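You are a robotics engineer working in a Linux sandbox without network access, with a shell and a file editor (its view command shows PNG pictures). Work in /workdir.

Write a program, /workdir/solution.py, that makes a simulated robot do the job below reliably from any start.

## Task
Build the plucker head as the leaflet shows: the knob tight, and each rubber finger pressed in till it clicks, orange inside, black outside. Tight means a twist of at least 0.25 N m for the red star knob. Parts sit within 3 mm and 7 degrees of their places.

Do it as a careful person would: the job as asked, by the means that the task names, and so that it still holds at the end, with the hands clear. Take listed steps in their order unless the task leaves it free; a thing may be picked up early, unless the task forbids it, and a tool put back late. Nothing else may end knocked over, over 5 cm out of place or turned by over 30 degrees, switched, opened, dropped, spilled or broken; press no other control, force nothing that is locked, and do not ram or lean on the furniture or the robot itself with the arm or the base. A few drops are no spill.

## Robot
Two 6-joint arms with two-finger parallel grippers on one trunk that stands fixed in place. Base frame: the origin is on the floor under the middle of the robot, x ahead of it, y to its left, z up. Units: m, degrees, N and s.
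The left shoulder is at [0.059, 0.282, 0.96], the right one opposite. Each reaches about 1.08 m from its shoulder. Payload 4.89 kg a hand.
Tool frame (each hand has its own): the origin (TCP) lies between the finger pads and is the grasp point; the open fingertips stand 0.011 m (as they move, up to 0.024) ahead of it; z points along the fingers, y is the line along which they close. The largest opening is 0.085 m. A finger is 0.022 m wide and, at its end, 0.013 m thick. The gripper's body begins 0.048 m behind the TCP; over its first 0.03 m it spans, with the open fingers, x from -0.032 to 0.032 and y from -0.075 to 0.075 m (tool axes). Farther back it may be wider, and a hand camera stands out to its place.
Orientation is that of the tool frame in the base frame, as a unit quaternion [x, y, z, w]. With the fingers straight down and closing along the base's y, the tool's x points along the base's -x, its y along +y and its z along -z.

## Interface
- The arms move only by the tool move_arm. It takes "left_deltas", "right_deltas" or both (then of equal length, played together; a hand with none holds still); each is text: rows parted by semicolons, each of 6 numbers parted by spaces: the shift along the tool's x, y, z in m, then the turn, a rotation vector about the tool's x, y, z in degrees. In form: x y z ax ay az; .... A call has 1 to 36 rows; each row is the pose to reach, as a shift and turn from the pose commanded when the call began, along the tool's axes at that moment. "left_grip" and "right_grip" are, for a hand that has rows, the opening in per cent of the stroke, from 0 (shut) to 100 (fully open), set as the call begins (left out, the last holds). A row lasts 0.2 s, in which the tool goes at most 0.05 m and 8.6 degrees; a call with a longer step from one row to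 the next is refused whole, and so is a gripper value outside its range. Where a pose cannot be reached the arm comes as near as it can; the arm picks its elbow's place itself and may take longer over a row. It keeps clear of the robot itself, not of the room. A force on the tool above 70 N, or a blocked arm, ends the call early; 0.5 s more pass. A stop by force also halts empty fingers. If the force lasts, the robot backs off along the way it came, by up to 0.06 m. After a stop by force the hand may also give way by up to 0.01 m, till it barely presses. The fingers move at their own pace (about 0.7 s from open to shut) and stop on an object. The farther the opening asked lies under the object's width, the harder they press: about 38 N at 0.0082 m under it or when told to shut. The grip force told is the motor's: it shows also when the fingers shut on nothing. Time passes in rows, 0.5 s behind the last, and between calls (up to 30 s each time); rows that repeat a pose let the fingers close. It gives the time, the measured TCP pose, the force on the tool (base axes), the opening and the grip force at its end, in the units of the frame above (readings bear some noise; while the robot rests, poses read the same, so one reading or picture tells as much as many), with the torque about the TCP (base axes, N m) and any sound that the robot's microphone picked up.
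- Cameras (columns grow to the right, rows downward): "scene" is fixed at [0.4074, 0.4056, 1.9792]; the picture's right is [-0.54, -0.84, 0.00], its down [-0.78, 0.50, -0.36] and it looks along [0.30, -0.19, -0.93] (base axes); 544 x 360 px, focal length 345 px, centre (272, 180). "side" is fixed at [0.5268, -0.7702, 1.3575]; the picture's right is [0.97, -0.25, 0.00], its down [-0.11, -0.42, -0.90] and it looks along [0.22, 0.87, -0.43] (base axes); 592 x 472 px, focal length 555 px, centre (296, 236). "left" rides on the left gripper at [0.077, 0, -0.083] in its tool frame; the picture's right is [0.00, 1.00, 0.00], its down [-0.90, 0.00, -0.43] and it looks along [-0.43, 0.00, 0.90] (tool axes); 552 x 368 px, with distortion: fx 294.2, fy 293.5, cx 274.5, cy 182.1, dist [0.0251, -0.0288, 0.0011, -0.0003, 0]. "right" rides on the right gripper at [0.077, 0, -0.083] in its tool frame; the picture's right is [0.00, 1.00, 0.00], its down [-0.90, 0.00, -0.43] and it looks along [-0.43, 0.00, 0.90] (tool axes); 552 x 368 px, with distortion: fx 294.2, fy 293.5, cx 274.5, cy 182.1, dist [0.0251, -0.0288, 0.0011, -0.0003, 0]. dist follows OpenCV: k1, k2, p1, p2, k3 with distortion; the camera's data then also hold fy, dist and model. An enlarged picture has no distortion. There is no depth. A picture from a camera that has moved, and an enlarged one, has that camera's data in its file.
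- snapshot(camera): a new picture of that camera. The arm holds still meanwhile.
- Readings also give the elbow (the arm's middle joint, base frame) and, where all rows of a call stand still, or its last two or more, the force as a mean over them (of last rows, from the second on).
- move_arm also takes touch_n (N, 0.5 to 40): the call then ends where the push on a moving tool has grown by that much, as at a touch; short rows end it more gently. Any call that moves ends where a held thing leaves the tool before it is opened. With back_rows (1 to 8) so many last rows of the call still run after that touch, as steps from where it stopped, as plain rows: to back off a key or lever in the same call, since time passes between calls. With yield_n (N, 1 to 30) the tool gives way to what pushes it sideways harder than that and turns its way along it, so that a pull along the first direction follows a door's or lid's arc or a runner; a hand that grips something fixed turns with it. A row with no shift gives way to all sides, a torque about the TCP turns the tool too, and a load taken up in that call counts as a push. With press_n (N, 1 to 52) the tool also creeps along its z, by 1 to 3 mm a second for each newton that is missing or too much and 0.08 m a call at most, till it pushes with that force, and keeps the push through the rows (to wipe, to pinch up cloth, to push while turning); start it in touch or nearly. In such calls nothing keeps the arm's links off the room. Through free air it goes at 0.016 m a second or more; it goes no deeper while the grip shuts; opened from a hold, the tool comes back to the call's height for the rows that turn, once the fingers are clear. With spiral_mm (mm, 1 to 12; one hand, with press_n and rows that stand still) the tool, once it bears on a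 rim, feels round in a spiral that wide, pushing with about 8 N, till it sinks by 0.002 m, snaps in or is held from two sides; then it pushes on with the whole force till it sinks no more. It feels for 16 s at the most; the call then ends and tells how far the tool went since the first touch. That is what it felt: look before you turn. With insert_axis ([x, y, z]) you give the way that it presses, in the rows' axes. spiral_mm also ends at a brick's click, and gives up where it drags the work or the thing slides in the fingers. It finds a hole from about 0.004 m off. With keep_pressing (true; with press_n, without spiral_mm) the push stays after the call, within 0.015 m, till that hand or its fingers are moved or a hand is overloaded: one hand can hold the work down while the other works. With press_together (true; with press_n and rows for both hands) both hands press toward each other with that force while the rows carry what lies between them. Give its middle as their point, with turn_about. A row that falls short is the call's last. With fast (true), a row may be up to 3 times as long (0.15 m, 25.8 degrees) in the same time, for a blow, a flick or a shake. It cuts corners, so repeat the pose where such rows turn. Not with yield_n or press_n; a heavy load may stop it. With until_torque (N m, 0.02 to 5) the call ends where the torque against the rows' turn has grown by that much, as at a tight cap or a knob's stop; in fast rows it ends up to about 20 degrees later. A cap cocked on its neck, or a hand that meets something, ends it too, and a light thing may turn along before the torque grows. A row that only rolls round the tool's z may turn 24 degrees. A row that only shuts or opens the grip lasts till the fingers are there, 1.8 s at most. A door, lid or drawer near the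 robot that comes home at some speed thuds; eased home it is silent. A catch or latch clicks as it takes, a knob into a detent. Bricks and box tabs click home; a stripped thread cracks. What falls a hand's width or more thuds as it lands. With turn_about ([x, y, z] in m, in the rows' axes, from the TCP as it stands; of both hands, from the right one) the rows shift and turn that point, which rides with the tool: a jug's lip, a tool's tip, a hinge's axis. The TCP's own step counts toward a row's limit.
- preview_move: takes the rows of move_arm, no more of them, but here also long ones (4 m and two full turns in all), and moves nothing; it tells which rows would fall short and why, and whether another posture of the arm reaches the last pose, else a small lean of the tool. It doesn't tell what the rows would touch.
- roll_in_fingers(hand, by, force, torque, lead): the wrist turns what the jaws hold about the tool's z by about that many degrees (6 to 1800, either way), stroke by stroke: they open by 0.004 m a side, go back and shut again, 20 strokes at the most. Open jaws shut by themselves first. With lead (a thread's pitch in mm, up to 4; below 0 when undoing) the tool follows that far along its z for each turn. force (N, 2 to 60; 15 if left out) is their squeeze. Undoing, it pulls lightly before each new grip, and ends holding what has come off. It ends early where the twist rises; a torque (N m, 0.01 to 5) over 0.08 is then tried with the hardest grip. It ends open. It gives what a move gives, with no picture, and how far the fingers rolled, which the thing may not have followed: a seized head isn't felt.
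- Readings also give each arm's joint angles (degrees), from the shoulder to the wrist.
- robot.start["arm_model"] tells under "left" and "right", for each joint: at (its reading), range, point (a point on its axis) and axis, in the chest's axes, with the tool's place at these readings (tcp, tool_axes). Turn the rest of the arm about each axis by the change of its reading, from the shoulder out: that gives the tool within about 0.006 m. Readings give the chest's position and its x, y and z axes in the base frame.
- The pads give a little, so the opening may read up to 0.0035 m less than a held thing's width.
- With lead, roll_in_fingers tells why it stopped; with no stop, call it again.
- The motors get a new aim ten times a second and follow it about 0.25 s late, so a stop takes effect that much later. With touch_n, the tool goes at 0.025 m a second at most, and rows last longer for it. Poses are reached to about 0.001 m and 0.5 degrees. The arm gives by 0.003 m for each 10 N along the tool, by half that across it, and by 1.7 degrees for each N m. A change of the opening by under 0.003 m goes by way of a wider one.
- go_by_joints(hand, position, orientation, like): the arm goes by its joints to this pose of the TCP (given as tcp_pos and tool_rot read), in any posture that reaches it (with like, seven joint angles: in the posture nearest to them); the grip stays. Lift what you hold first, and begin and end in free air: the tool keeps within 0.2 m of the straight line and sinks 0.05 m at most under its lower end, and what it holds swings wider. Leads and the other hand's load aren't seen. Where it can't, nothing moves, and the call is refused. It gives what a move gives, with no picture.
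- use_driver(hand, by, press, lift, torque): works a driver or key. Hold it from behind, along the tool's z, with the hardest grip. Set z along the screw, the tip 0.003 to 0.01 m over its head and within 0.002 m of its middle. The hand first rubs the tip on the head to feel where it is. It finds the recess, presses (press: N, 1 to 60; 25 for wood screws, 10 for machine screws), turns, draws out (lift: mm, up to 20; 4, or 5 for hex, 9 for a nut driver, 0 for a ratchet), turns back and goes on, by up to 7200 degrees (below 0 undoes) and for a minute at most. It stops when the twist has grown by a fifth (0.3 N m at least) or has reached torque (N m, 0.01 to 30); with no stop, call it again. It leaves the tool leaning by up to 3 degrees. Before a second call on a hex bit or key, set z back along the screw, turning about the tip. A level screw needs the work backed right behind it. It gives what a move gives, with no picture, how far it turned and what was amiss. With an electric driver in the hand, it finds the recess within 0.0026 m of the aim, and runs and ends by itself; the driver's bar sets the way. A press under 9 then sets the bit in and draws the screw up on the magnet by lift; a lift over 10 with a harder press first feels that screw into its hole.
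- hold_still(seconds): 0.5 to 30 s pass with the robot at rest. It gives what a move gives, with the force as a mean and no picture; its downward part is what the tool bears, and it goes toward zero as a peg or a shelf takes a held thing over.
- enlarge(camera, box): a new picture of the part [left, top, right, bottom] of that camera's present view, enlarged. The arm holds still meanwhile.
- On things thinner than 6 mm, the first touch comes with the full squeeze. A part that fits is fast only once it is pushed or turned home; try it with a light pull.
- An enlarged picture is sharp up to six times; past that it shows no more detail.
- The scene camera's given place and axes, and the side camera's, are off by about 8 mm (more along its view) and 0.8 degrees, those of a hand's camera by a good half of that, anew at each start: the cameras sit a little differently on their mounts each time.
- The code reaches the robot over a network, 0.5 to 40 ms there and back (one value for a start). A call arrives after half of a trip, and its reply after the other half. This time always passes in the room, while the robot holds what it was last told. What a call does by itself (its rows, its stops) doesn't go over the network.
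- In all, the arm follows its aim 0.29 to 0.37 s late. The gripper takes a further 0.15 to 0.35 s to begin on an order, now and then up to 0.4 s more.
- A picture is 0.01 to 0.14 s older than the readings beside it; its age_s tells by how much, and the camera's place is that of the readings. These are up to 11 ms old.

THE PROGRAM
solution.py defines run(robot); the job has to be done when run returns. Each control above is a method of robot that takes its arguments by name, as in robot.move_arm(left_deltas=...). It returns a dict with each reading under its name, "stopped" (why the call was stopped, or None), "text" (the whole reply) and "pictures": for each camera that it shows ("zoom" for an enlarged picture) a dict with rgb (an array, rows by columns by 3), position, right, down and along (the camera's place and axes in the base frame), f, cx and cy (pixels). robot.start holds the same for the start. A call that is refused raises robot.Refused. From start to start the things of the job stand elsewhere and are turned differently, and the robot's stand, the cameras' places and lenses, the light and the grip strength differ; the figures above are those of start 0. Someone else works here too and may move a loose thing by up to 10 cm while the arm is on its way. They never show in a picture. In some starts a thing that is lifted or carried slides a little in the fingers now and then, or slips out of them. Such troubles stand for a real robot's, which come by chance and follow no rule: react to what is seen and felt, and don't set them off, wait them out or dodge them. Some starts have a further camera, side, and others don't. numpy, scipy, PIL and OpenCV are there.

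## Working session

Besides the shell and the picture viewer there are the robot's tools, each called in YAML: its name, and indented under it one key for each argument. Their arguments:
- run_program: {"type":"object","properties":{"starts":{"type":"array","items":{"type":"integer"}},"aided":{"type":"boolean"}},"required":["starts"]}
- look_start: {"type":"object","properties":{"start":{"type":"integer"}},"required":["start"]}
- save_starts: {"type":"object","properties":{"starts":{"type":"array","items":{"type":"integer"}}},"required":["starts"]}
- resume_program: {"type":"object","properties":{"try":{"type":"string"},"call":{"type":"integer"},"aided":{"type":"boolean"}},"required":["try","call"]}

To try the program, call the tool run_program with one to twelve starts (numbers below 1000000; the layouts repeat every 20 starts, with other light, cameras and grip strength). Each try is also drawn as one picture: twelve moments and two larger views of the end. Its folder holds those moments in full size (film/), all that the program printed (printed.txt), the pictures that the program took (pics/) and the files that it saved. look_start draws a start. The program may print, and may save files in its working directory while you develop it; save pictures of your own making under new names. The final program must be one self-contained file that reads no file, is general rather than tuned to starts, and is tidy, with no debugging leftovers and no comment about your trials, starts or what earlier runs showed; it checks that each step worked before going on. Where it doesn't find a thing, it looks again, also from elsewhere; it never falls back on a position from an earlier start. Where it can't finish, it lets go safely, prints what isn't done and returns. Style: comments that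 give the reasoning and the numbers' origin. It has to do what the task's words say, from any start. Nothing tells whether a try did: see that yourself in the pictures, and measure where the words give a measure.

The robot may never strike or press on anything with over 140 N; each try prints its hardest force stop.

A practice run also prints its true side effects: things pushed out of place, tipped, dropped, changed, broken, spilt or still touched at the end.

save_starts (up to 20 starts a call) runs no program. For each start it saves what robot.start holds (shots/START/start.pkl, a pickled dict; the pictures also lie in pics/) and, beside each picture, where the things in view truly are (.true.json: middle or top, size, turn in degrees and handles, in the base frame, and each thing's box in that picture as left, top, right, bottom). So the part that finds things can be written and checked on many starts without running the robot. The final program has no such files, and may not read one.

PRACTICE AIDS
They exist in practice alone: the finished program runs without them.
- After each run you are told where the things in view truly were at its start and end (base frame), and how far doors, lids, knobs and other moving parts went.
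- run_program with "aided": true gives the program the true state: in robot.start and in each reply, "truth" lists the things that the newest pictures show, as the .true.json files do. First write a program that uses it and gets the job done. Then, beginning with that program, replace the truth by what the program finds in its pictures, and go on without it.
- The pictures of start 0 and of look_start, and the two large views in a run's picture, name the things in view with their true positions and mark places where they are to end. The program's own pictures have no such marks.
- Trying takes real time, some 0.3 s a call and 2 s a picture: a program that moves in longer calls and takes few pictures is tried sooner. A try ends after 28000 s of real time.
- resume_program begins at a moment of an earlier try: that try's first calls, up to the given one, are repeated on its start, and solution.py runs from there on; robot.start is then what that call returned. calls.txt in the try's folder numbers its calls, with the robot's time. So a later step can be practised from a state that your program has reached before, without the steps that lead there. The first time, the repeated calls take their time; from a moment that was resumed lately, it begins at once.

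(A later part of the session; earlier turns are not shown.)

```bash
cd /workdir && ls && ls runs | tail -20 && wc -l src/*.py && cat build.py
```

```text
build.py
dev
exp
final_v8.py
lf.sh
lg.sh
mont.py
pics
runs
shots
solution.py
src
src_v1
src_v2
src_v3
src_v4
src_v5
src_v6
src_v7
src_v8
src_v9
start0
056_start352
056_start353
056_start354
056_start355
056_start356
056_start357
056_start358
056_start359
057_start359
057_start379
057_start399
057_start419
058_start341
058_start355
058_start358
058_start379
058_start399
058_start439
058_start459
058_start479
  202 src/a_shapes.py
  331 src/b_vision.py
  361 src/c_arm.py
  898 src/d_job.py
   25 src/z_dev.py
 1817 total
import glob,sys,re
final=len(sys.argv)>1 and sys.argv[1]=='final'
s=''.join(open(f).read() for f in sorted(glob.glob('/workdir/src/[a-z]_*.py')))
if final:
    s=re.sub(r'#DEVBEGIN.*?#DEVEND\n','',s,flags=re.S)
    s=''.join(l for l in s.splitlines(True) if not l.rstrip().endswith('#DEV'))
compile(s,'solution.py','exec');open('/workdir/solution.py','w').write(s);print(len(s.splitlines()),'lines')
```

```bash
cd /workdir && cat src/a_shapes.py src/b_vision.py
```

```text
"""Builds the plucker head in the leaflet's order: seal ring, plate, washer, knob, four orange
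fingers in the inner holes, eight black fingers in the outer holes.

All measuring is done with the hand cameras, by fitting the outlines of the parts' known shapes to
edges in pictures from several sides. The plate's holes also serve as the calibration target.
A fit is judged by the share of the outline that lies on edges: a real part in plain sight has 0.7
or more, a shadow or a drawing on the leaflet less than 0.6.

Grasps are chosen by cost: 0 is an easy pose with room all round, each strain or near miss adds
its square, and what is out of reach is infinite. Every step is checked by sight, force or sound;
one that fails raises Mishap, and is begun again after a new survey.

Lengths are in m, angles in degrees unless they are rotation vectors. A pose is a position p and
a matrix R whose columns are its axes.
"""
import copy
import itertools

import cv2
import numpy as np
from scipy import ndimage, optimize, signal, spatial
from scipy.spatial.transform import Rotation

MM = 0.001
UP = np.array([0.0, 0.0, 1.0])
TABLE = 0.84                      # height of the bench top, by triangulation in pictures

# ---------------------------------------------------------------------------------------------
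# Shapes, measured in calibrated close-up pictures. A part's origin is the middle of its
# underside and its z is its axis.
# ---------------------------------------------------------------------------------------------
FINGERS = ("orange", "black")
DISCS = ("ring", "washer")        # these are alike on both sides, and can stand on edge
HEIGHT = dict(hub=101.5 * MM, ring=12 * MM, plate=14 * MM, washer=9 * MM, knob=21 * MM,
              orange=97 * MM, black=97 * MM, rack=18 * MM)
RADIUS = dict(ring=27 * MM, plate=97 * MM, washer=18 * MM, knob=22 * MM)
LABEL = np.array([0, -63.8, 15.2]) * MM       # middle of the black label on the hub's base
HOLES = {                         # radius of the hole circle, bearings from the square hole's side
    "orange": (45.8 * MM, np.arange(4) * 90.0),
    "black": (76.7 * MM, np.arange(8) * 45.0 + 22.5)}
# A finger's profile as (height, radius): stub, collar, shank, the ribs' crests, tip.
PROFILE = np.array([(0, 0), (0.01, 6), (2, 7.8), (11.99, 7.8), (12, 13.2), (16, 13.2), (19, 11.2), (38, 10.7),
                    (43, 10.9), (90.6, 8.1), (94.5, 7), (96.99, 4.7), (97, 0)]) * MM
PROFILE_RIMS = np.array([1, 2, 4, 9, 10, 11])       # corners that can show against the background
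PROFILE_SIDES = np.r_[4, 8, 13, 15, 21:38:4, 43:91:5.95] * MM


def unit(v):
    return v / np.maximum(np.linalg.norm(v, axis=-1, keepdims=True), 1e-12)


def turn(vector):
    return Rotation.from_rotvec(vector).as_matrix()


def about_z(degrees):
    return turn(UP * np.radians(degrees))


def angle_between(a, b):
    return np.degrees(np.arccos(np.clip(a @ b, -1, 1)))


def swing(a, b):
    """The shortest rotation that takes direction a to direction b."""
    return turn(unit(np.cross(a, b)) * np.radians(angle_between(a, b)))


def bearings(degrees):
    a = np.radians(degrees)
    return np.stack([np.cos(a), np.sin(a), 0 * a], -1)


def circle(radius, z, count, middle=0.0, sign=1, lobes=0.0):
    """Points and in-plane normals of a level circle, with six lobes of that relative height."""
    a = np.arange(count) * 360.0 / count
    wave = np.radians(6 * a)[:, None]
    size = 1 + lobes * np.cos(wave)
    normals = unit(bearings(a) * size + bearings(a + 90) * 6 * lobes * np.sin(wave))
    return np.hstack([middle + radius * size * bearings(a) + z * UP, sign * normals])


def rectangle(middle, half, z, sign=1):
    """Points, 6 mm apart, and in-plane normals of a level rectangle."""
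    rows = []
    for k in range(4):
        out, along = bearings(90.0 * k), bearings(90.0 * k + 90)
        length = half[1 - k % 2] - 4 * MM
        for s in np.linspace(-length, length, int(length / (3 * MM)) + 2):
            rows.append(np.r_[middle + out * half[k % 2] + along * s + z * UP, sign * out])
    return np.array(rows)


def hole_middles(colour):
    radius, angles = HOLES[colour]
    return radius * bearings(angles)


# Edges of the top faces. Normals point to the side where the part's own tone (View.tone) is lower.
EDGES = dict(
    ring=np.vstack([circle(26.8 * MM, 11.6 * MM, 48), circle(15.45 * MM, 11.6 * MM, 32, sign=-1)]),
    washer=np.vstack([circle(17.9 * MM, 8.1 * MM, 48), circle(4.45 * MM, 8.1 * MM, 12, sign=-1)]),
    knob=np.vstack([circle(18.65 * MM, 20.9 * MM, 60, lobes=0.114),
                    circle(3.85 * MM, 20.9 * MM, 12, sign=-1, lobes=0.114)]),
    plate=np.vstack([circle(8.24 * MM, 14 * MM, 16, middle, -1)
                     for colour in FINGERS for middle in hole_middles(colour)]),
    hub=np.vstack([rectangle(LABEL, (44.6 * MM, 8.75 * MM), 0, -1),
                   rectangle(0.0, (79 * MM, 79 * MM), 13.9 * MM),        # base
                   circle(37.4 * MM, 34.6 * MM, 32)]),                   # dome
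    rack=np.vstack([rectangle(0.0, (86.5 * MM, 114.5 * MM), 18 * MM)]
                   + [circle(8.8 * MM, 18 * MM, 16, np.array([x, y, 0]) * MM, -1)
                      for x in (-61.7, 0, 61.7) for y in (-90, -30, 30, 90)]))
REPEATS = dict(ring=1, washer=1, knob=60, plate=90, hub=360, rack=180)      # turn after which it looks the same


class Part:
    """A thing of the job and the best knowledge of its pose in the base frame."""

    def __init__(self, kind, p, R=np.eye(3)):
        self.kind, self.p, self.R = kind, np.array(p, float), np.array(R)
        self.share = 0.0                # of its outline that was seen when it was found

    def copy(self):
        return Part(self.kind, self.p, self.R)

    @property
    def axis(self):
        return self.R[:, 2]

    @property
    def tilt(self):
        return angle_between(self.axis, UP)

    @property
    def middle(self):
        return self.at(HEIGHT[self.kind] / 2)

    def at(self, height):
        return self.p + np.multiply.outer(height, self.axis)

    def outline(self, eye):
        """Edge points as seen from the eye, each with its normal across the line of sight."""
        eye = (eye - self.p) @ self.R
        edges = finger_silhouette(eye) if self.kind in FINGERS else EDGES[self.kind]
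        points, normals = edges[:, :3].copy(), edges[:, 3:6]
        if self.kind in DISCS:          # where their low outer wall shows, its farther edge stands out
            wall = (((eye - points) * normals).sum(1) > 0) & ((points * normals).sum(1) > 0)
            under = wall != (eye[2] < HEIGHT[self.kind] / 2)
            points[under, 2] = HEIGHT[self.kind] - points[under, 2]
        tangents = edges[:, 6:] if self.kind in FINGERS else np.cross(UP, normals)
        across = unit(np.cross(tangents, eye - points))
        across *= np.sign((across * normals).sum(1))[:, None]
        return self.p + points @ self.R.T, across @ self.R.T


def finger_radius(height):
    return np.interp(height, *PROFILE.T)


def finger_silhouette(eye):
    """Points, normals and tangents of a finger's silhouette, all in its own frame."""
    facing = np.degrees(np.arctan2(eye[1], eye[0]))
    heights = np.repeat(PROFILE_SIDES, 2)[:, None]
    radii = finger_radius(heights)
    graze = np.degrees(np.arccos(np.minimum(radii[:, 0] / np.hypot(*eye[:2]), 1)))
    out = bearings(facing + graze * np.resize([1, -1], len(graze)))
    sides = np.hstack([radii * out + heights * UP, out, 0 * out + UP])

    rims = np.repeat(PROFILE_RIMS, 20)
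    out = bearings(facing + 18.0 * np.arange(len(rims)))
    points = PROFILE[rims, 1:] * out + PROFILE[rims, :1] * UP
    faces = unit(np.diff(PROFILE, axis=0))
    below, above = (faces[k, :1] * out - faces[k, 1:] * UP for k in (rims - 1, rims))
    # A rim is part of the silhouette where just one of its two faces is turned to the eye ...
    shown = ((eye - points) * below).sum(1) * ((eye - points) * above).sum(1) < 0
    rows = np.vstack([sides, np.hstack([points, below + above, np.cross(UP, out)])[shown]])
    # ... and where the line of sight meets no other part of the finger.
    sight = rows[:, None, :3] + unit(eye - rows[:, :3])[:, None] * np.arange(-60, 61, 3)[:, None] * MM
    return rows[(np.hypot(sight[..., 0], sight[..., 1]) > finger_radius(sight[..., 2]) - 0.3 * MM).all(1)]


def fingertip(opening):
    """How far the jaws' tips stand ahead of the TCP: they swing on links 57 mm long."""
    swung = np.sqrt(57.15 ** 2 - (opening / MM / 2 - 5) ** 2) - 43.1
    return (11 + swung * 13 / 14) * MM


def hand_boxes(opening):
    """The hand as boxes [low corner, high corner] in the tool frame; the first six are the jaws.
    The sizes are those of the robot's description, and of the hands as the cameras show them."""
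    w, tip = opening / MM / 2, fingertip(opening) / MM
    boxes = []
    for x, y0, y1, z0, z1 in ((11, w, w + 13, tip - 37, tip),            # pad
                              (19, w + 1, w + 31, tip - 58, tip - 35),   # knuckle
                              (19, w + 15, 75, -90, -30)):               # outer link
        boxes += [[(-x, y0, z0), (x, y1, z1)], [(-x, -y1, z0), (x, -y0, z1)]]
    boxes += [[(-32, -45, -100), (32, 45, -48)], [(-38, -38, -200), (38, 38, -90)],    # body
              [(-55, -25, -115), (-30, 25, -80)], [(30, -15, -112), (96, 15, -80)],    # plug, camera
              [(-58, -58, -320), (58, 58, -185)]]                                      # wrist
    return np.array(boxes) * MM


# ---------------------------------------------------------------------------------------------
# Pictures
# ---------------------------------------------------------------------------------------------
# Middle and half width of each colour's hue; brass and orange overlap and are told apart by shape.
HUES = dict(ring=(215, 20), knob=(0, 14), washer=(44, 18), orange=(34, 14), tray=(140, 30))
# Where a finger may stand: on the bench or on top of the rack; on the mounted plate or loose in its hole.
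FLOORS = TABLE + np.array([(2, 18), (62, 51)]) * MM
CORNERS = np.array([(i, j, k) for i in (0, 1) for j in (0, 1) for k in (0, 1)])


def ramp(values, low, high):
    return np.clip((values - low) / (high - low), 0, 1).astype(np.float32)


def blur(image, sigma):
    return cv2.GaussianBlur(image, (0, 0), sigma)


class View:
    """An undistorted picture from a hand camera.

    error is that camera's mounting error (shift and rotation vector in the tool frame). All views
    of a camera share the array, so a calibration also corrects the pictures taken before it."""

    def __init__(self, picture, tcp, tool, opening, error):
        self.rgb = picture["rgb"].astype(np.float32)
        self.tool, self.error = tool, error
        self.told_eye = np.array(picture["position"], float)
        self.told_axes = Rotation.from_matrix(
            np.array([picture["right"], picture["down"], picture["along"]]).T).as_matrix()
        self.f = picture["f"]
        self.centre = np.array([picture["cx"], picture["cy"]]) - 0.5    # pixel middles are whole numbers
        self.images = {}
        self.clear = np.ones(self.rgb.shape[:2], np.float32)            # 0 where the jaws hide the scene
        margin = np.array([[-2 * MM], [2 * MM]])
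        for box in hand_boxes(opening)[:6]:
            self.blank(self.clear, tcp + (box + margin)[CORNERS, range(3)] @ tool.T)

    def copy(self):
        """The same view with a clear sight of its own."""
        twin = copy.copy(self)
        twin.clear = self.clear.copy()
        return twin

    @property
    def eye(self):
        return self.told_eye + self.tool @ self.error[:3]

    def to_camera(self, points):
        return (points - self.eye) @ turn(self.tool @ self.error[3:]) @ self.told_axes

    def project(self, points):
        seen = self.to_camera(points)
        return seen[..., :2] / np.maximum(seen[..., 2:], 10 * MM) * self.f + self.centre

    def sample(self, image, points):
        """The image's values at a 2-D array of points; 0 outside the picture."""
        pixels = np.clip(self.project(points), -9, 9999).astype(np.float32)
        return cv2.remap(image, pixels, None, cv2.INTER_LINEAR)

    def blank(self, image, points):
        cv2.fillConvexPoly(image, cv2.convexHull(np.rint(self.project(points)).astype(np.int32)), 0)

    def flatten(self, image, grid, z):
        """The image as it falls on the level plane z, with the grid's cells as pixels."""
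        origin, dx, dy = self.to_camera(np.array([grid.point(i, j, z) for i, j in ((0, 0), (1, 0), (0, 1))]))
        lens = np.array([[self.f, 0, self.centre[0]], [0, self.f, self.centre[1]], [0, 0, 1]])
        warp = lens @ np.array([dy - origin, dx - origin, origin]).T
        return cv2.warpPerspective(image, warp, grid.shape[::-1], flags=cv2.INTER_LINEAR | cv2.WARP_INVERSE_MAP)

    def tone(self, kind):
        """An image in which that kind of part is brighter than what lies round it."""
        if kind not in self.images:
            r, g, b = cv2.split(self.rgb)
            grey = (r + g + b) / 3
            if kind in ("black", "hub"):      # logarithmic, so that edges count alike in shade and glare
                self.images[kind] = np.log(grey + 10) * (-80 if kind == "black" else 80)
            elif kind in DISCS:               # relative to the brightness, so that a shaded wall counts as the part
                self.images[kind] = (b - (r + g) / 2 if kind == "ring" else r - b) * 100 / (grey + 25)
            elif kind == "orange":            # likewise; and low on the green tray and on the red knob alike
                self.images[kind] = np.minimum(r - b, 1.7 * (g - b)) * 150 / (grey + 25)
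            else:
                self.images[kind] = r - (g + b) / 2 if kind == "knob" else (r + b) / 2
        return self.images[kind]

    def likeness(self, kind):
        """From 0 to 1: how well each pixel has that kind of part's colour."""
        if ("like", kind) not in self.images:
            hue, saturation, value = cv2.split(cv2.cvtColor(blur(self.rgb, 0.7) / 255, cv2.COLOR_RGB2HSV))
            if kind == "black":
                # Black rubber has 0.2 to 0.6 of the brightness of the steel round it. A closing wider
                # than a finger at the height of the bench gives that background.
                width = int(50 * MM * self.f / (self.eye[2] - TABLE)) | 1
                background = cv2.morphologyEx(value, cv2.MORPH_CLOSE, np.ones((width, width), np.uint8))
                background = np.minimum(background, 1.2 * np.median(value[self.clear > 0]))
                like = ramp(value / (background + 1e-3), 0.8, 0.6) * ramp(saturation, 0.55, 0.4)
            else:
                middle, half = HUES[kind]
                like = ramp(np.abs((hue - middle + 180) % 360 - 180), half, half - 5) * ramp(saturation, 0.3, 0.45)
            self.images["like", kind] = like
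        return self.images["like", kind]

    def edges(self, part, span):
        """For the part's outline points in clear sight: the points, their normals, and how far
        along each the nearest strong edge lies (NaN if none within the span)."""
        points, normals = part.outline(self.eye)
        if len(points):
            shown = self.sample(self.clear, points[:, None])[:, 0] > 0.99
            points, normals = points[shown], normals[shown]
        if not len(points):
            return points, normals, np.zeros(0)
        pixel = np.linalg.norm(part.middle - self.eye) / self.f
        span = max(span, 2 * pixel)
        sigma = max(1.0, span / pixel / 8)
        reach = int(span / pixel + 3 * sigma) + 1
        steps = np.arange(-reach, reach + 1)
        lines = points[:, None] + normals[:, None] * (steps * pixel)[:, None]
        profile = self.sample(self.tone(part.kind), lines)
        # Scaled so that a sharp step gives its own height, in grey levels.
        fall = -2.5 * sigma * ndimage.gaussian_filter1d(profile, sigma, axis=1, order=1, mode="nearest")
        usable = ndimage.minimum_filter1d(self.sample(self.clear, lines), int(4 * sigma) | 1, axis=1) > 0.99
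        peak = usable & (fall > 5) & (fall == ndimage.maximum_filter1d(fall, 3, axis=1))
        merit = peak * fall * np.clip(1.2 - (steps * pixel / span) ** 2, 0, 1)
        rows, best = np.arange(len(points)), np.clip(merit.argmax(1), 1, len(steps) - 2)
        before, top, after = (fall[rows, best + k] for k in (-1, 0, 1))
        offsets = steps[best] + 0.5 * (before - after) / np.minimum(before - 2 * top + after, -1e-6)
        return points, normals, np.where(merit[rows, best] > 0, offsets * pixel, np.nan)


def fit(part, views, first_span, slack, frame=np.eye(3), hinge=None, error=None):
    """Moves the part till its outline lies on the edges in the views; returns the share that does.

    slack tells how far the pose may be off, along (mm) and about (degrees) the frame's axes; these
    pass through the hinge, or else the part's middle. If the views' camera error is given, it is
    fitted too."""
    slack = np.r_[np.array(slack[:3]) * MM, np.radians(slack[3:])]
    if error is not None:
        slack = np.r_[slack, [6 * MM] * 3, [np.radians(0.5)] * 3]       # the mounts' stated tolerance
    moved = np.zeros(len(slack))
    for span in np.r_[first_span, np.geomspace(first_span, 1 * MM, 6), 1 * MM]:
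        slopes, offsets = [], []
        pivot = part.middle if hinge is None else hinge
        for view in views:
            points, normals, found = view.edges(part, span)
            columns = [normals @ frame, np.cross(points - pivot, normals) @ frame]
            if error is not None:
                columns += [-normals @ view.tool, -np.cross(points - view.eye, normals) @ view.tool]
            slopes.append(np.hstack(columns)[np.isfinite(found)])
            offsets.append(found[np.isfinite(found)])
        slopes, offsets = np.vstack(slopes), np.concatenate(offsets)
        step = np.zeros(len(slack))
        for scale in span * np.array([1, 0.5, 0.3, 0.25]):              # reweighting drops stray edges
            weights = 1 / (scale ** 2 + (offsets - slopes @ step) ** 2) / 4     # neighbours share their errors
            step = np.linalg.solve(slopes.T * weights @ slopes + np.diag(slack ** -2),
                                   slopes.T * weights @ offsets - moved * slack ** -2)
        moved += step
        spin = turn(frame @ step[3:6])
        part.p, part.R = pivot + frame @ step[:3] + spin @ (part.p - pivot), spin @ part.R
        if error is not None:
            error += step[6:]
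    return agreement(part, views)


def agreement(part, views):
    """The share of the part's outline that lies within 0.8 mm, or else one pixel, of an edge."""
    hits = []
    for view in views:
        near = max(0.8 * MM, np.linalg.norm(part.middle - view.eye) / view.f)
        hits.extend(np.abs(view.edges(part, 2 * near)[2]) < near)
    return np.sum(hits) / (len(hits) + 5)


class Grid:
    """Square cells over the part of the bench that the arms reach: 0.56 by 1.6 m."""
    cell = 2.5 * MM
    corner = np.array([0.52, -0.75])
    shape = (224, 640)

    def point(self, i, j, z):
        return np.r_[self.corner + self.cell * np.array([i, j]), z]


GRID = Grid()


def peaks(values, size, least):
    """The cells that are over least and the highest within a window of that size; highest first."""
    cells = np.argwhere((values == ndimage.maximum_filter(values, size)) & (values > least))
    return sorted(cells, key=lambda cell: -values[tuple(cell)])


def solidity(kind, views, z):
    """For the cells at height z: the share of the views in sight of each that show the kind's colour."""
    sums = sum(view.flatten(np.dstack([view.clear * view.likeness(kind), view.clear]), GRID, z) for view in views)
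    return sums[..., 0] / (sums[..., 1] + 0.7)          # one view alone is not quite believed


def candidates(kind, views, floor, count=4):
    """The likeliest poses of a flat part whose underside is at the height floor, best first.

    Edge directions, as complex numbers on the plane of the part's top face, are averaged over the
    views and correlated with its outline at every turn."""
    edges = EDGES[kind]
    edges = edges[np.abs(edges[:, 2] - edges[0, 2]) < 2 * MM]
    z = floor + edges[0, 2]
    field, seen = 0, 0
    for view in views:
        image = 100 * view.likeness(kind) if kind in HUES else view.tone(kind)
        pixels_per_cell = GRID.cell * view.f / (view.eye[2] - z)
        flat = blur(view.flatten(blur(image, pixels_per_cell / 3), GRID, z), 0.7)
        clear = cv2.erode(view.flatten(view.clear, GRID, z), np.ones((5, 5)))
        down_x, down_y = np.gradient(-flat)
        field = field + clear * (down_x + 1j * down_y) / np.hypot(np.hypot(down_x, down_y), 4)
        seen = seen + clear
    field = field / (seen + 0.5)
    half = int(np.linalg.norm(edges[:, :2], axis=1).max() / GRID.cell) + 1
    scores = []
    yaws = np.arange(0, REPEATS[kind], 10 if kind == "knob" else 3)
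    for yaw in yaws:
        points, normals = edges[:, :3] @ about_z(yaw).T, edges[:, 3:] @ about_z(yaw).T
        kernel = np.zeros((2 * half + 1,) * 2, np.complex64)
        np.add.at(kernel, tuple(half - np.rint(points[:, :2].T / GRID.cell).astype(int)),
                  normals[:, 0] - 1j * normals[:, 1])
        scores.append(signal.fftconvolve(field, kernel, "same").real.astype(np.float32) / len(edges))
    best_yaw = yaws[np.argmax(scores, 0)]
    return [Part(kind, GRID.point(i, j, floor), about_z(best_yaw[i, j]))
            for i, j in peaks(np.max(scores, 0), 15, 0.2)[:count]]


def edgewise(kind, views):
    """The likeliest poses of a disc that leans or stands on edge, on the bench or on the plate. Every
    direction is tried at each patch of its colour."""
    axes = np.vstack([bearings(np.arange(0, 180, 15)), unit(bearings(np.arange(0, 360, 30)) + UP)])
    for z in TABLE + RADIUS[kind] + np.array([2, 66]) * MM:
        found = []
        for i, j in peaks(blur(solidity(kind, views, z), 2), 15, 0.3)[:12]:
            guesses = [Part(kind, GRID.point(i, j, z) - axis * HEIGHT[kind] / 2, swing(UP, axis)) for axis in axes]
            for guess in guesses:
                guess.share = fit(guess, views, 8 * MM, (8, 8, 6, 8, 8, 10))
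            found.append(max(guesses, key=lambda guess: guess.share))
        yield from sorted(found, key=lambda guess: -guess.share)[:3]


def hide(part, views):
    """Takes a finger, the plate, or the hub's black label out of the views' clear sight."""
    if part.kind == "hub":
        points = LABEL + rectangle(0.0, (50 * MM, 12 * MM), 0)[:, :3]
    elif part.kind == "plate":
        points = np.vstack([circle(RADIUS["plate"] + 1.5 * MM, z, 36)[:, :3] for z in (0, HEIGHT["plate"])])
    else:                               # foot, collar and tip, with 1.5 mm to spare
        points = np.vstack([circle(r * MM, z * MM, 10)[:, :3] for r, z in ((9.5, -1.5), (15, 14), (9.5, 98.5))])
    points = part.p + points @ part.R.T
    for view in views:
        if view.to_camera(points)[:, 2].min() > 0.02:
            view.blank(view.clear, points)


def support(finger, views):
    """From 0 to 1: how well the views that see the finger's axis show its colour there."""
    line = finger.at(np.linspace(18, 88, 12) * MM)[None]
    clear = np.array([view.sample(view.clear, line) for view in views])
    like = np.array([view.sample(view.likeness(finger.kind), line) for view in views])
    return np.mean((clear * like).sum(0) / (clear.sum(0) + 0.5))


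def finger_guesses(colour, views, slanting):
    """Rough poses of fingers, as lists of alternatives: upright ones, then slanting ones if asked for.

    A voxel counts as solid to the degree that every view which sees it shows the colour there."""
    heights = TABLE + np.arange(6, 160, 6) * MM
    solid = np.array([solidity(colour, views, z) for z in heights]) ** 2
    for floors in FLOORS:
        column = blur(solid[np.abs(heights - floors[0] - 53 * MM) < 35 * MM].mean(0), 1.5)
        for i, j in peaks(column, 7, 0.4):
            yield [Part(colour, GRID.point(i, j, floor)) for floor in floors]
    if not slanting:
        return
    smooth = ndimage.gaussian_filter(solid, (0.5, 1.5, 1.5))
    slopes = np.radians(np.arange(-50, 51, 10))[:, None, None]
    directions = (np.cos(slopes) * bearings(np.arange(0, 180, 6.0)) + np.sin(slopes) * UP).reshape(-1, 3)
    steps = np.arange(-20, 21) * 4 * MM
    scale = np.array([GRID.cell, GRID.cell, heights[1] - heights[0]])
    for k, i, j in peaks(smooth, (3, 9, 9), 0.4)[:60]:
        # The best 80 mm stretch of any line through that voxel, and that of the nearly level lines.
        lines = np.array([i, j, k]) + directions[:, None] * steps[:, None] / scale
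        values = ndimage.map_coordinates(smooth, np.moveaxis(lines[..., [2, 0, 1]], -1, 0), order=1)
        means = ndimage.uniform_filter1d(values, 21, axis=1, mode="constant")
        for best in {means.argmax(), (means * (np.abs(directions[:, 2:]) < 0.2)).argmax()}:
            line, step = np.unravel_index(best, means.shape)
            if means[line, step] > 0.35:
                middle = GRID.point(i, j, heights[k]) + directions[line] * steps[step]
                yield [Part(colour, middle - way * back * MM, swing(UP, way))       # either end may be the foot
                       for back in (48, 40, 56) for way in (directions[line], -directions[line])]


def find_fingers(views, known):
    """The fingers in the views, in any pose, other than the known parts; best first.

    Each finger that is found is hidden, so that it neither vouches for a phantom nor counts against
    a finger behind it. Clear fits are taken at once, doubtful ones last and best first."""
    views = [view.copy() for view in views]
    for part in known:
        hide(part, views)
    found = []

    def accept(finger):
        if support(finger, views) > 0.55:
            found.append(finger)
            hide(finger, views)

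    for slanting in (False, True):
        doubtful = []
        for colour in FINGERS:
            for guesses in finger_guesses(colour, views, slanting):
                if support(guesses[0], views) < 0.5:
                    continue
                slack = (4, 4, 4, 1, 1, 1) if guesses[0].tilt < 1 else (8, 8, 8, 12, 12, 12)
                near = [view for view in views if view.sample(view.clear, guesses[0].at(PROFILE_SIDES)[None]).any()]
                shares = [fit(guess, near, 6 * MM, slack) for guess in guesses[:2]]
                if max(shares) > 0.3:
                    shares += [fit(guess, near, 6 * MM, slack) for guess in guesses[2:]]
                finger = guesses[np.argmax(shares)]
                finger.share = fit(finger, near, 4 * MM, slack) if max(shares) > 0.4 else 0
                note("   guess", colour, finger.middle * 1e3, round(finger.tilt), np.round(shares, 2), finger.share, support(finger, views))  #DEV
                if finger.share > 0.75:
                    accept(finger)
                elif finger.share > 0.45:
                    doubtful.append(finger)
    for finger in sorted(doubtful, key=lambda finger: -finger.share):
        accept(finger)
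    return sorted(found, key=lambda finger: -finger.share)
```

```bash
cd /workdir && cat src/c_arm.py src/z_dev.py
```

```text
# ---------------------------------------------------------------------------------------------
# Arms
# ---------------------------------------------------------------------------------------------
STROKE = 85 * MM
STILL = np.zeros(6)
PLATE_WEIGHT = 3.6                # N; the other parts weigh less than the force readings' noise
GIVE = 0.3 * MM                   # of the arm, per newton along the tool
LINK = 55 * MM                    # radius that encloses the wrist's links and the forearm
THREAD_PITCH = 1.25               # mm, of the hub's M8 stud


class Mishap(Exception):
    """A step did not work out; it is begun again after a new look."""


def leaning(pitch):
    """Tool axes with the fingers down, then pitched towards +x, away from the hand's camera."""
    return turn([0, -np.radians(pitch), 0]) @ np.diag([-1.0, 1.0, -1.0])


def balls_of(part):
    """The part as balls (x, y, z, radius), for keeping the hands clear of it."""
    def ring(radius, z, size):
        points = circle(radius * MM, z * MM, max(1, int(6 * radius / size)))[:, :3]
        return np.c_[points, np.full(len(points), size * MM)]

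    if part.kind in FINGERS:
        balls = [ring(0, z, max(finger_radius(z * MM) / MM, 8)) for z in np.linspace(7, 89, 14)]
    elif part.kind == "hub":
        base = rectangle(0.0, (73 * MM, 73 * MM), 7 * MM)[:, :3]
        balls = [np.c_[base, np.full(len(base), 7.5 * MM)], ring(30, 24, 13)]
        balls += [ring(0, z, 12) for z in range(40, 95, 10)]
    elif part.kind == "rack":           # the rim of its tray, and its own top
        rim = rectangle(0.0, (104 * MM, 131 * MM), 5 * MM)[::2, :3]
        top = np.array(list(itertools.product(np.linspace(-78, 78, 12), np.linspace(-106, 106, 16), [9], [9])))
        balls = [np.c_[rim, np.full(len(rim), 6 * MM)], top * MM]
    elif part.kind == "plate":
        balls = [ring(89, 7, 8), ring(68, 2, 13), ring(45, 2, 13), ring(12, 21, 10)]
    else:
        size = HEIGHT[part.kind] / MM / 2
        balls = [ring(RADIUS[part.kind] / MM - size, size, size)]
    balls = np.vstack(balls)
    return np.c_[part.p + balls[:, :3] @ part.R.T, balls[:, 3]]


def lowest(part):
    return (balls_of(part) @ [0, 0, 1, -1]).min()


def gaps(points, balls):
    """The gap from each point to the nearest of the balls."""
    distances = spatial.distance.cdist(points.reshape(-1, 3), balls[:, :3]) - balls[:, 3]
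    return distances.min(1, initial=1).reshape(points.shape[:-1])


def hang(R, boxes):
    """How far the boxes' lowest corner lies under the TCP, for tool axes R."""
    return -(R[..., 2, :] @ boxes[:, CORNERS, range(3)].reshape(-1, 3).T).min(-1)


def sag(part):
    """Extra room under a carried part: a finger can slide 30 mm before it leaves the pads."""
    return 20 * MM if part.kind in FINGERS else 0


def between(start, end, step, degrees):
    """Evenly spaced poses after start, up to end."""
    (p0, R0), (p1, R1) = start, end
    vector = Rotation.from_matrix(R0.T @ R1).as_rotvec()
    count = int(max(np.linalg.norm(p1 - p0) / step, np.degrees(np.linalg.norm(vector)) / degrees)) + 1
    return [(p0 + (p1 - p0) * k / count, R0 @ turn(vector * k / count)) for k in range(1, count + 1)]


class Arm:
    """One arm with its hand and camera. held is the part in the jaws, in the tool frame."""

    def __init__(self, robot, side):
        self.robot, self.side = robot, side
        self.sign = 1 if side == "left" else -1
        # The point on the arm's first axis at shoulder height, from the arm model.
        self.base = np.array(robot.start["chest position"]) + [0.06, 0.42 * self.sign, 0]
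        self.held, self.taken_at = None, None
        self.read(robot.start)
        self.camera = robot.start["pictures"][side]
        self.eye = (np.array(self.camera["position"]) - self.p) @ self.R
        self.sight = self.R.T @ np.array([self.camera[key] for key in ("right", "down", "along")]).T
        self.camera_error, self.calibrated = np.zeros(6), False

    def read(self, reply):
        self.reply = reply
        self.p = np.array(reply[self.side + "_tcp_pos"], float)
        self.R = Rotation.from_quat(reply[self.side + "_tool_rot"]).as_matrix()
        self.opening, self.squeeze = reply[self.side + "_opening"], reply[self.side + "_grip_force"]
        self.force = np.array(reply.get(self.side + "_mean force", reply[self.side + "_wrist_force"]), float)

    def wrist(self, p, R):
        """For tool poses: the middle wrist joint, the direction of the link from there to the last
        one, and the level directions along and across the arm's plane.

        From the arm model: the last wrist joint is 0.242 behind the TCP and 0.1 from the middle
        one, and the arm's plane passes 0.134 beside the base axis."""
        last = p - 0.242 * R[..., 2]
        x, y = last[..., 0] - self.base[0], last[..., 1] - self.base[1]
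        heading = np.degrees(np.arctan2(y, x) + self.sign * np.arcsin(np.minimum(0.134 / np.hypot(x, y), 1)))
        link = unit(np.cross(R[..., 2], bearings(heading + 90)))
        return last - 0.1 * link, link, bearings(heading), bearings(heading + 90)

    def posture(self, p, R):
        """For tool poses: the span from shoulder to wrist (0.817 when stretched), the wrist's roll,
        and the sine of the tool's angle out of the arm's plane (the wrist is singular at 1)."""
        joint, link, ahead, across = self.wrist(p, R)
        span = np.hypot(((joint - self.base) * ahead).sum(-1), joint[..., 2] - self.base[2])
        roll = np.arctan2((np.cross(R[..., 0], link) * R[..., 2]).sum(-1), -(link * R[..., 0]).sum(-1))
        return span, np.degrees(roll), np.abs((R[..., 2] * across).sum(-1))

    def links(self, p, R):
        """For tool poses: points on the wrist and on the forearm, which ends 0.127 beside it.
        They come low when the hand leans away from the robot."""
        joint, link, ahead, across = self.wrist(p, R)
        end = joint + 0.127 * self.sign * across
        return np.stack([joint + 0.05 * link, joint, (joint + end) / 2, end, end - 0.06 * ahead], -2)

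    def balls(self, p, R, opening):
        """Hand and wrist at that tool pose as balls, for keeping the other arm clear of them."""
        boxes, lattice = hand_boxes(opening), np.indices((3, 3, 3)).reshape(3, -1).T / 2
        hand = p + (boxes[:, :1] + lattice * np.diff(boxes, axis=1)).reshape(-1, 3) @ R.T
        return np.vstack([np.c_[points, np.full(len(points), radius)]
                          for points, radius in ((hand, 0), (self.links(p, R), LINK))])

    def clearance(self, p, R, opening, balls):
        """For tool poses: the least gap from hand or wrist to the balls."""
        gap = gaps(self.links(p, R), balls).min(1) - LINK
        balls = balls[np.linalg.norm(balls[:, :3] - p.mean(0), axis=1) < 0.3]
        local = (balls[:, :3] - p[:, None]) @ R
        for low, high in hand_boxes(opening):
            outside = np.maximum(np.maximum(low - local, local - high), 0)
            gap = np.minimum(gap, (np.linalg.norm(outside, axis=-1) - balls[:, 3]).min(1, initial=1))
        return gap

    def strain(self, p, R):
        """A cost for tool poses: small for easy ones, infinite for those out of reach."""
        span, roll, sideways = self.posture(p, R)
        cost = (np.maximum(span - 0.78, 0) / 0.012) ** 2 + (roll / 60) ** 2
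        return np.where((span < 0.805) & (np.abs(roll) < 150) & (sideways < 0.9), cost, np.inf)

    def heading(self, p):
        return np.degrees(np.arctan2(p[1] - self.base[1], p[0] - self.base[0]))

    @property
    def tips(self):
        """The height of the jaws' lowest corner."""
        return self.p[2] - hang(self.R, hand_boxes(self.opening)[:2])

    def load(self):
        """The held part in the base frame."""
        return Part(self.held.kind, self.p + self.R @ self.held.p, self.R @ self.held.R)

    def take(self, part):
        self.held = Part(part.kind, (part.p - self.p) @ self.R, self.R.T @ part.R)

    def depth(self, p, R):
        """How far hand or wrist, or what the hand holds, reaches or may slide under the TCP."""
        depth = np.maximum(hang(R, hand_boxes(0)), p[..., 2] - self.links(p, R)[..., 2].min(-1) + LINK)
        if self.held is not None:
            balls = balls_of(self.held)
            depth = np.maximum(depth, (balls[:, 3] - R[..., 2, :] @ balls[:, :3].T).max(-1) + sag(self.held))
        return depth

    def order(self, control, **arguments):
        """Uses one of the robot's controls; a refusal is a mishap."""
        try:
            return getattr(self.robot, control)(**arguments)
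        except self.robot.Refused as refusal:
            raise Mishap(f"{control} was refused: {refusal}") from refusal

    def call(self, rows, opening=None, **options):
        """One move_arm call. Returns whether it was stopped."""
        options[self.side + "_deltas"] = "; ".join(" ".join(f"{value:.5f}" for value in row) for row in rows)
        if opening is not None:
            options[self.side + "_grip"] = float(np.clip(100 * opening / STROKE, 0, 100))
        self.read(self.order("move_arm", **options))
        trace(self, len(rows), {k: v for k, v in options.items() if "deltas" not in k})  #DEV
        self.check_load()
        return bool(self.reply["stopped"])

    def check_load(self):
        """No part is thinner than 8 mm, so jaws that are nearer together than that have lost it."""
        if self.held is not None and (self.opening < 6 * MM or "left the" in str(self.reply["stopped"])):
            kind, self.held = self.held.kind, None
            raise Mishap(f"the {kind} part left the {self.side} hand")

    def set_jaws(self, opening):
        if opening:
            self.held = None
        self.call([STILL], opening)

    def move(self, *poses, opening=None, step=None, touch=None):
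        """Straight lines through the poses, in rows just under move_arm's limits of 50 mm and 8.6
        degrees. With touch (N), returns whether a touch ended the move."""
        step, path = step or (8 if touch else 45) * MM, []
        for pose in poses:
            path += between(path[-1] if path else (self.p, self.R), pose, step, 8.2)
        path.append(path[-1])           # a still row, so that the next picture is taken at rest
        options = dict(touch_n=touch) if touch else {}
        for first in range(0, len(path), 36):
            # Rows count from the commanded pose, which the reading matches to 1 mm and 0.5 degrees.
            # A later call therefore begins by repeating the last pose, to take up that difference.
            rows = [np.r_[(p - self.p) @ self.R, Rotation.from_matrix(self.R.T @ R).as_rotvec(degrees=True)]
                    for p, R in path[first:first + 36]]
            if np.linalg.norm(rows[0][:3]) > 49 * MM or np.linalg.norm(rows[0][3:]) > 8.5:
                return self.move(*path[first:], opening=opening, step=step, touch=touch)
            if self.call(rows, opening, **options):
                if touch:
                    return True
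                raise Mishap(f"the {self.side} arm was stopped: {self.reply['stopped']}")
        return False

    def rise(self, ceiling):
        """Straight up, till hand and load are over the ceiling height."""
        height = ceiling + self.depth(self.p, self.R)
        if self.p[2] < height - 1 * MM:
            self.move((np.r_[self.p[:2], height], self.R))

    def is_at(self, p, R, distance, degrees):
        return np.linalg.norm(self.p - p) < distance \
            and Rotation.from_matrix(self.R.T @ R).magnitude() < np.radians(degrees)

    def settle(self, p, R, touch=None):
        """Goes to the pose, and once more if the first move ended off it."""
        for _ in range(2):
            if self.move((p, R), touch=touch):
                raise Mishap(f"the {self.side} hand met something on its way")
            if self.is_at(p, R, 0.9 * MM, 0.5):
                return
        if not self.is_at(p, R, 4 * MM, 3):
            raise Mishap(f"the {self.side} arm does not reach its aim")

    def travel(self, p, R, ceiling, opening=None):
        """Up, across with everything over the ceiling height, and down to the pose."""
        self.rise(ceiling)              # the jaws keep their width till they are clear
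        stops = [(self.p, self.R), (p, R)]
        if abs(self.posture(p, R)[1] - self.posture(self.p, self.R)[1]) > 120:      # turn by way of zero roll
            middle = (self.p + p) / 2
            stops.insert(1, (middle, about_z(self.heading(middle)) @ leaning(20)))

        def raised(pose):
            return pose[0] + UP * max(0, ceiling + self.depth(*pose) - pose[0][2]), pose[1]

        stops = [raised(pose) for pose in stops]
        path = [pose for leg in zip(stops, stops[1:]) for pose in between(*leg, 42 * MM, 8)]
        self.move(*map(raised, path), opening=opening)
        if not self.is_at(p, R, 5 * MM, 3):
            self.move((p, R))
        if not self.is_at(p, R, 10 * MM, 5):
            raise Mishap(f"the {self.side} arm falls short of its aim")

    def look(self, target=None, radius=None):
        """A picture of a ball round the target, or of all that the camera sees."""
        height, width = self.camera["rgb"].shape[:2]
        half, middle = np.array([width, height]) / 2, np.array([width, height]) / 2
        if target is not None:
            seen = ((target - self.p) @ self.R - self.eye) @ self.sight
            half = half * np.clip(radius / seen[2] * self.camera["f"] / half[1], 1 / 6, 1)
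            middle = np.clip(seen[:2] / seen[2] * self.camera["f"] + [self.camera["cx"], self.camera["cy"]],
                             half, 2 * middle - half)
        box = [int(round(value)) for value in np.r_[middle - half, middle + half]]
        picture = self.order("enlarge", camera=self.side, box=box)["pictures"]["zoom"]
        view = View(picture, self.p, self.R, self.opening, self.camera_error)
        keep(view, self, picture)  #DEV
        return view

    def look_at(self, part, fingers):
        """A close picture of the part. Those other fingers are blanked out that may cover it, and
        those of its own colour, against which no edge shows."""
        view = self.look(part.middle, RADIUS.get(part.kind, 55 * MM) + 15 * MM)
        for finger in fingers:
            nearer = np.linalg.norm(finger.middle - view.eye) < np.linalg.norm(part.middle - view.eye)
            if finger is not part and (nearer or finger.kind == part.kind):
                hide(finger, [view])
        return view

    def look_from(self, target, radius, distance, slant, bearing, ceiling):
        """Looks at the target with about that slant from the vertical and that bearing from the arm's
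        own heading; flatter, straighter or from farther off as far as reach and ceiling demand."""
        own_slant = angle_between(self.sight[:, 2], UP)
        choices = []
        for flatter in range(0, 75 - slant, 5):
            for straighter in (0, 0.25, 0.5, 0.75, 1):
                R = about_z(self.heading(target) + bearing * (1 - straighter)) @ leaning(slant + flatter - own_slant)
                farther = np.arange(0, 0.35, 0.02)
                p = target - (self.sight[:, 2] * (distance + farther[:, None]) + self.eye) @ R.T
                good = np.isfinite(self.strain(p, R)) & (self.posture(p, R)[0] < 0.795) \
                    & (p[:, 2] - self.depth(p, R) > ceiling)
                if good.any():
                    k = good.argmax()
                    choices.append((flatter / 10 + straighter * abs(bearing) / 20 + farther[k] / 0.05, p[k], R))
        if not choices:
            raise Mishap(f"the {self.side} camera cannot be brought to bear")
        _, p, R = min(choices, key=lambda choice: choice[0])
        self.travel(p, R, ceiling, None if self.held else STROKE)
        return self.look(target, radius) if radius else self.look()

    def measure_load(self, fingers=()):
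        """Finds where the held part now sits in the jaws, with those other fingers in the background."""
        part = self.load()
        view = self.look_at(part, fingers)
        # The pads fix it along their closing line. It may have swung about the place where they bear,
        # or slid down between them; the farther that is, the more clearly it has to explain the picture
        # better. One picture hardly tells depth, so a slender finger is allowed little else.
        hinge = self.p + self.R[:, 2] * (fingertip(self.opening) - 8 * MM)
        closing, level = self.R[:, 1], unit(np.cross(self.R[:, 1], UP))
        frame = np.array([level, closing, np.cross(level, closing)]).T
        aside, drops = (1.5, (0, 8, 16, 24, 32, -8, -16)) if part.kind in FINGERS else (6, (0,))
        searches = [(0, 3 * MM, (1, 0.7, 2, 1.5, 3, 3))] + [(d * MM, 7 * MM, (aside, 1, 8, 2, 12, 12)) for d in drops]
        best = max(agreement(part, [view]), 0.4)
        note("in hand", part.kind, "as is", round(agreement(part, [view]), 2), "opening", self.opening * 1e3)  #DEV
        for drop, span, slack in searches:
            if best > 0.8:
                break
            guess = Part(part.kind, part.p - drop * UP, part.R)
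            share = fit(guess, [view], span, slack, frame, hinge)
            merit = share - 0.03 - 0.003 * np.linalg.norm(guess.p - part.p) / MM \
                - 0.01 * angle_between(guess.axis, part.axis)
            if merit > best:
                note("     taken", drop * 1e3, round(share, 2), (guess.p - part.p) * 1e3, np.degrees(Rotation.from_matrix(guess.R @ part.R.T).as_rotvec() @ self.R))  #DEV
                best = merit
                self.take(guess)
        show(view, [self.load()])  #DEV
        if part.kind not in FINGERS and agreement(self.load(), [view]) < 0.45:      # a good fit has 0.7 or more
            raise Mishap(f"the {part.kind} sits askew in the jaws")

    def feel_in(self, newtons, millimetres):
        """Presses the held part straight down, feeling for its seat in a spiral."""
        self.call([STILL] * 3, press_n=newtons, spiral_mm=millimetres, insert_axis=(-UP @ self.R).round(4).tolist())

    def bears_more(self):
        """Whether more than the held part hangs on the hand; the margin is four times the readings' noise."""
        return -self.force[2] > PLATE_WEIGHT * (self.held.kind == "plate") + 2.2

    def press(self, newtons):
        """Presses down, and goes on doing so till this hand is moved."""
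        self.call([STILL] * 12, press_n=newtons, keep_pressing=True, insert_axis=(-UP @ self.R).round(4).tolist())

    def pull(self, newtons, seconds):
        """Strains the arm upwards (below 0, downwards) to give that force on a fixed thing, and waits."""
        self.move((self.p + (newtons + self.force[2]) * GIVE * UP, self.R))
        self.read(self.order("hold_still", seconds=seconds))
        trace(self, 0, "pull")  #DEV
        self.check_load()

    def roll(self, degrees, torque):
        """Turns the knob between the jaws along its thread; returns why that stopped."""
        self.read(self.order("roll_in_fingers", hand=self.side, by=degrees, force=20, torque=torque, lead=THREAD_PITCH))
        trace(self, 0, "roll")  #DEV
        return self.reply["stopped"] or ""

    def heard(self, *sounds):
        return any(line.startswith("heard") and sound in line
                   for line in self.reply["text"].splitlines() for sound in sounds)


#DEVBEGIN
import pickle as _pickle, time as _time
from PIL import Image as _Image
DEV = dict(n=0, t=0.0, pics=[])
np.set_printoptions(precision=2, suppress=True, linewidth=200)
Part.__repr__ = lambda s: "%s %s tilt %.1f yaw %.1f" % (s.kind, np.round(s.p * 1e3, 1), s.tilt, np.degrees(np.arctan2(s.R[1, 0], s.R[0, 0]) if s.tilt < 20 else np.arctan2(s.axis[1], s.axis[0])))
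def note(*a):
    open("log.txt", "a").write("%6.1f " % DEV["t"] + " ".join(("%.2f" % x) if isinstance(x, float) else str(x) for x in a) + "\n")
def trace(arm, n, options):
    r = arm.reply; DEV["t"] = r["time_s"]; DEV["n"] += 1
    extra = [l for l in r["text"].split("\n") if l and not l.startswith(("left_", "right_", "time_s", "chest ")) and "joints allow" not in l]
    open("log.txt", "a").write("%6.1f    . %s n=%d %s p=%s F=%s T=%s o=%.1f %s %s\n" % (r["time_s"], arm.side[0], n, options or "", np.round(arm.p * 1e3, 1), np.round(arm.force, 1), r[arm.side + "_torque"], arm.opening * 1e3, r["stopped"] or "", extra or ""))
def keep(view, arm, picture):
    view.index = len(DEV["pics"])
    DEV["pics"].append((arm.side, {k: v for k, v in picture.items() if k != "rgb"}, arm.p, arm.R, arm.opening, arm.camera_error.copy(), arm.held and (arm.held.kind, arm.held.p.copy(), arm.held.R.copy()), DEV["t"]))
def show(v, parts):
    im = (255 * (v.rgb / 255) ** 0.75 * (0.7 + 0.3 * v.clear[..., None])).astype(np.uint8).copy()
    for p in parts:
        P, N, d = v.edges(p, 0.0016)
        for u, x in zip(v.project(P), d):
            cv2.circle(im, tuple(np.rint(u * 16).astype(int)), 16, (0, 255, 0) if abs(x) < 0.0008 else (255, 0, 255), -1, cv2.LINE_AA, 4)
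    _Image.fromarray(im).save("v%03d_%04d.jpg" % (v.index, DEV["t"]), quality=85)
def finish():
    _pickle.dump(DEV["pics"], open("views.pkl", "wb"))
#DEVEND
```

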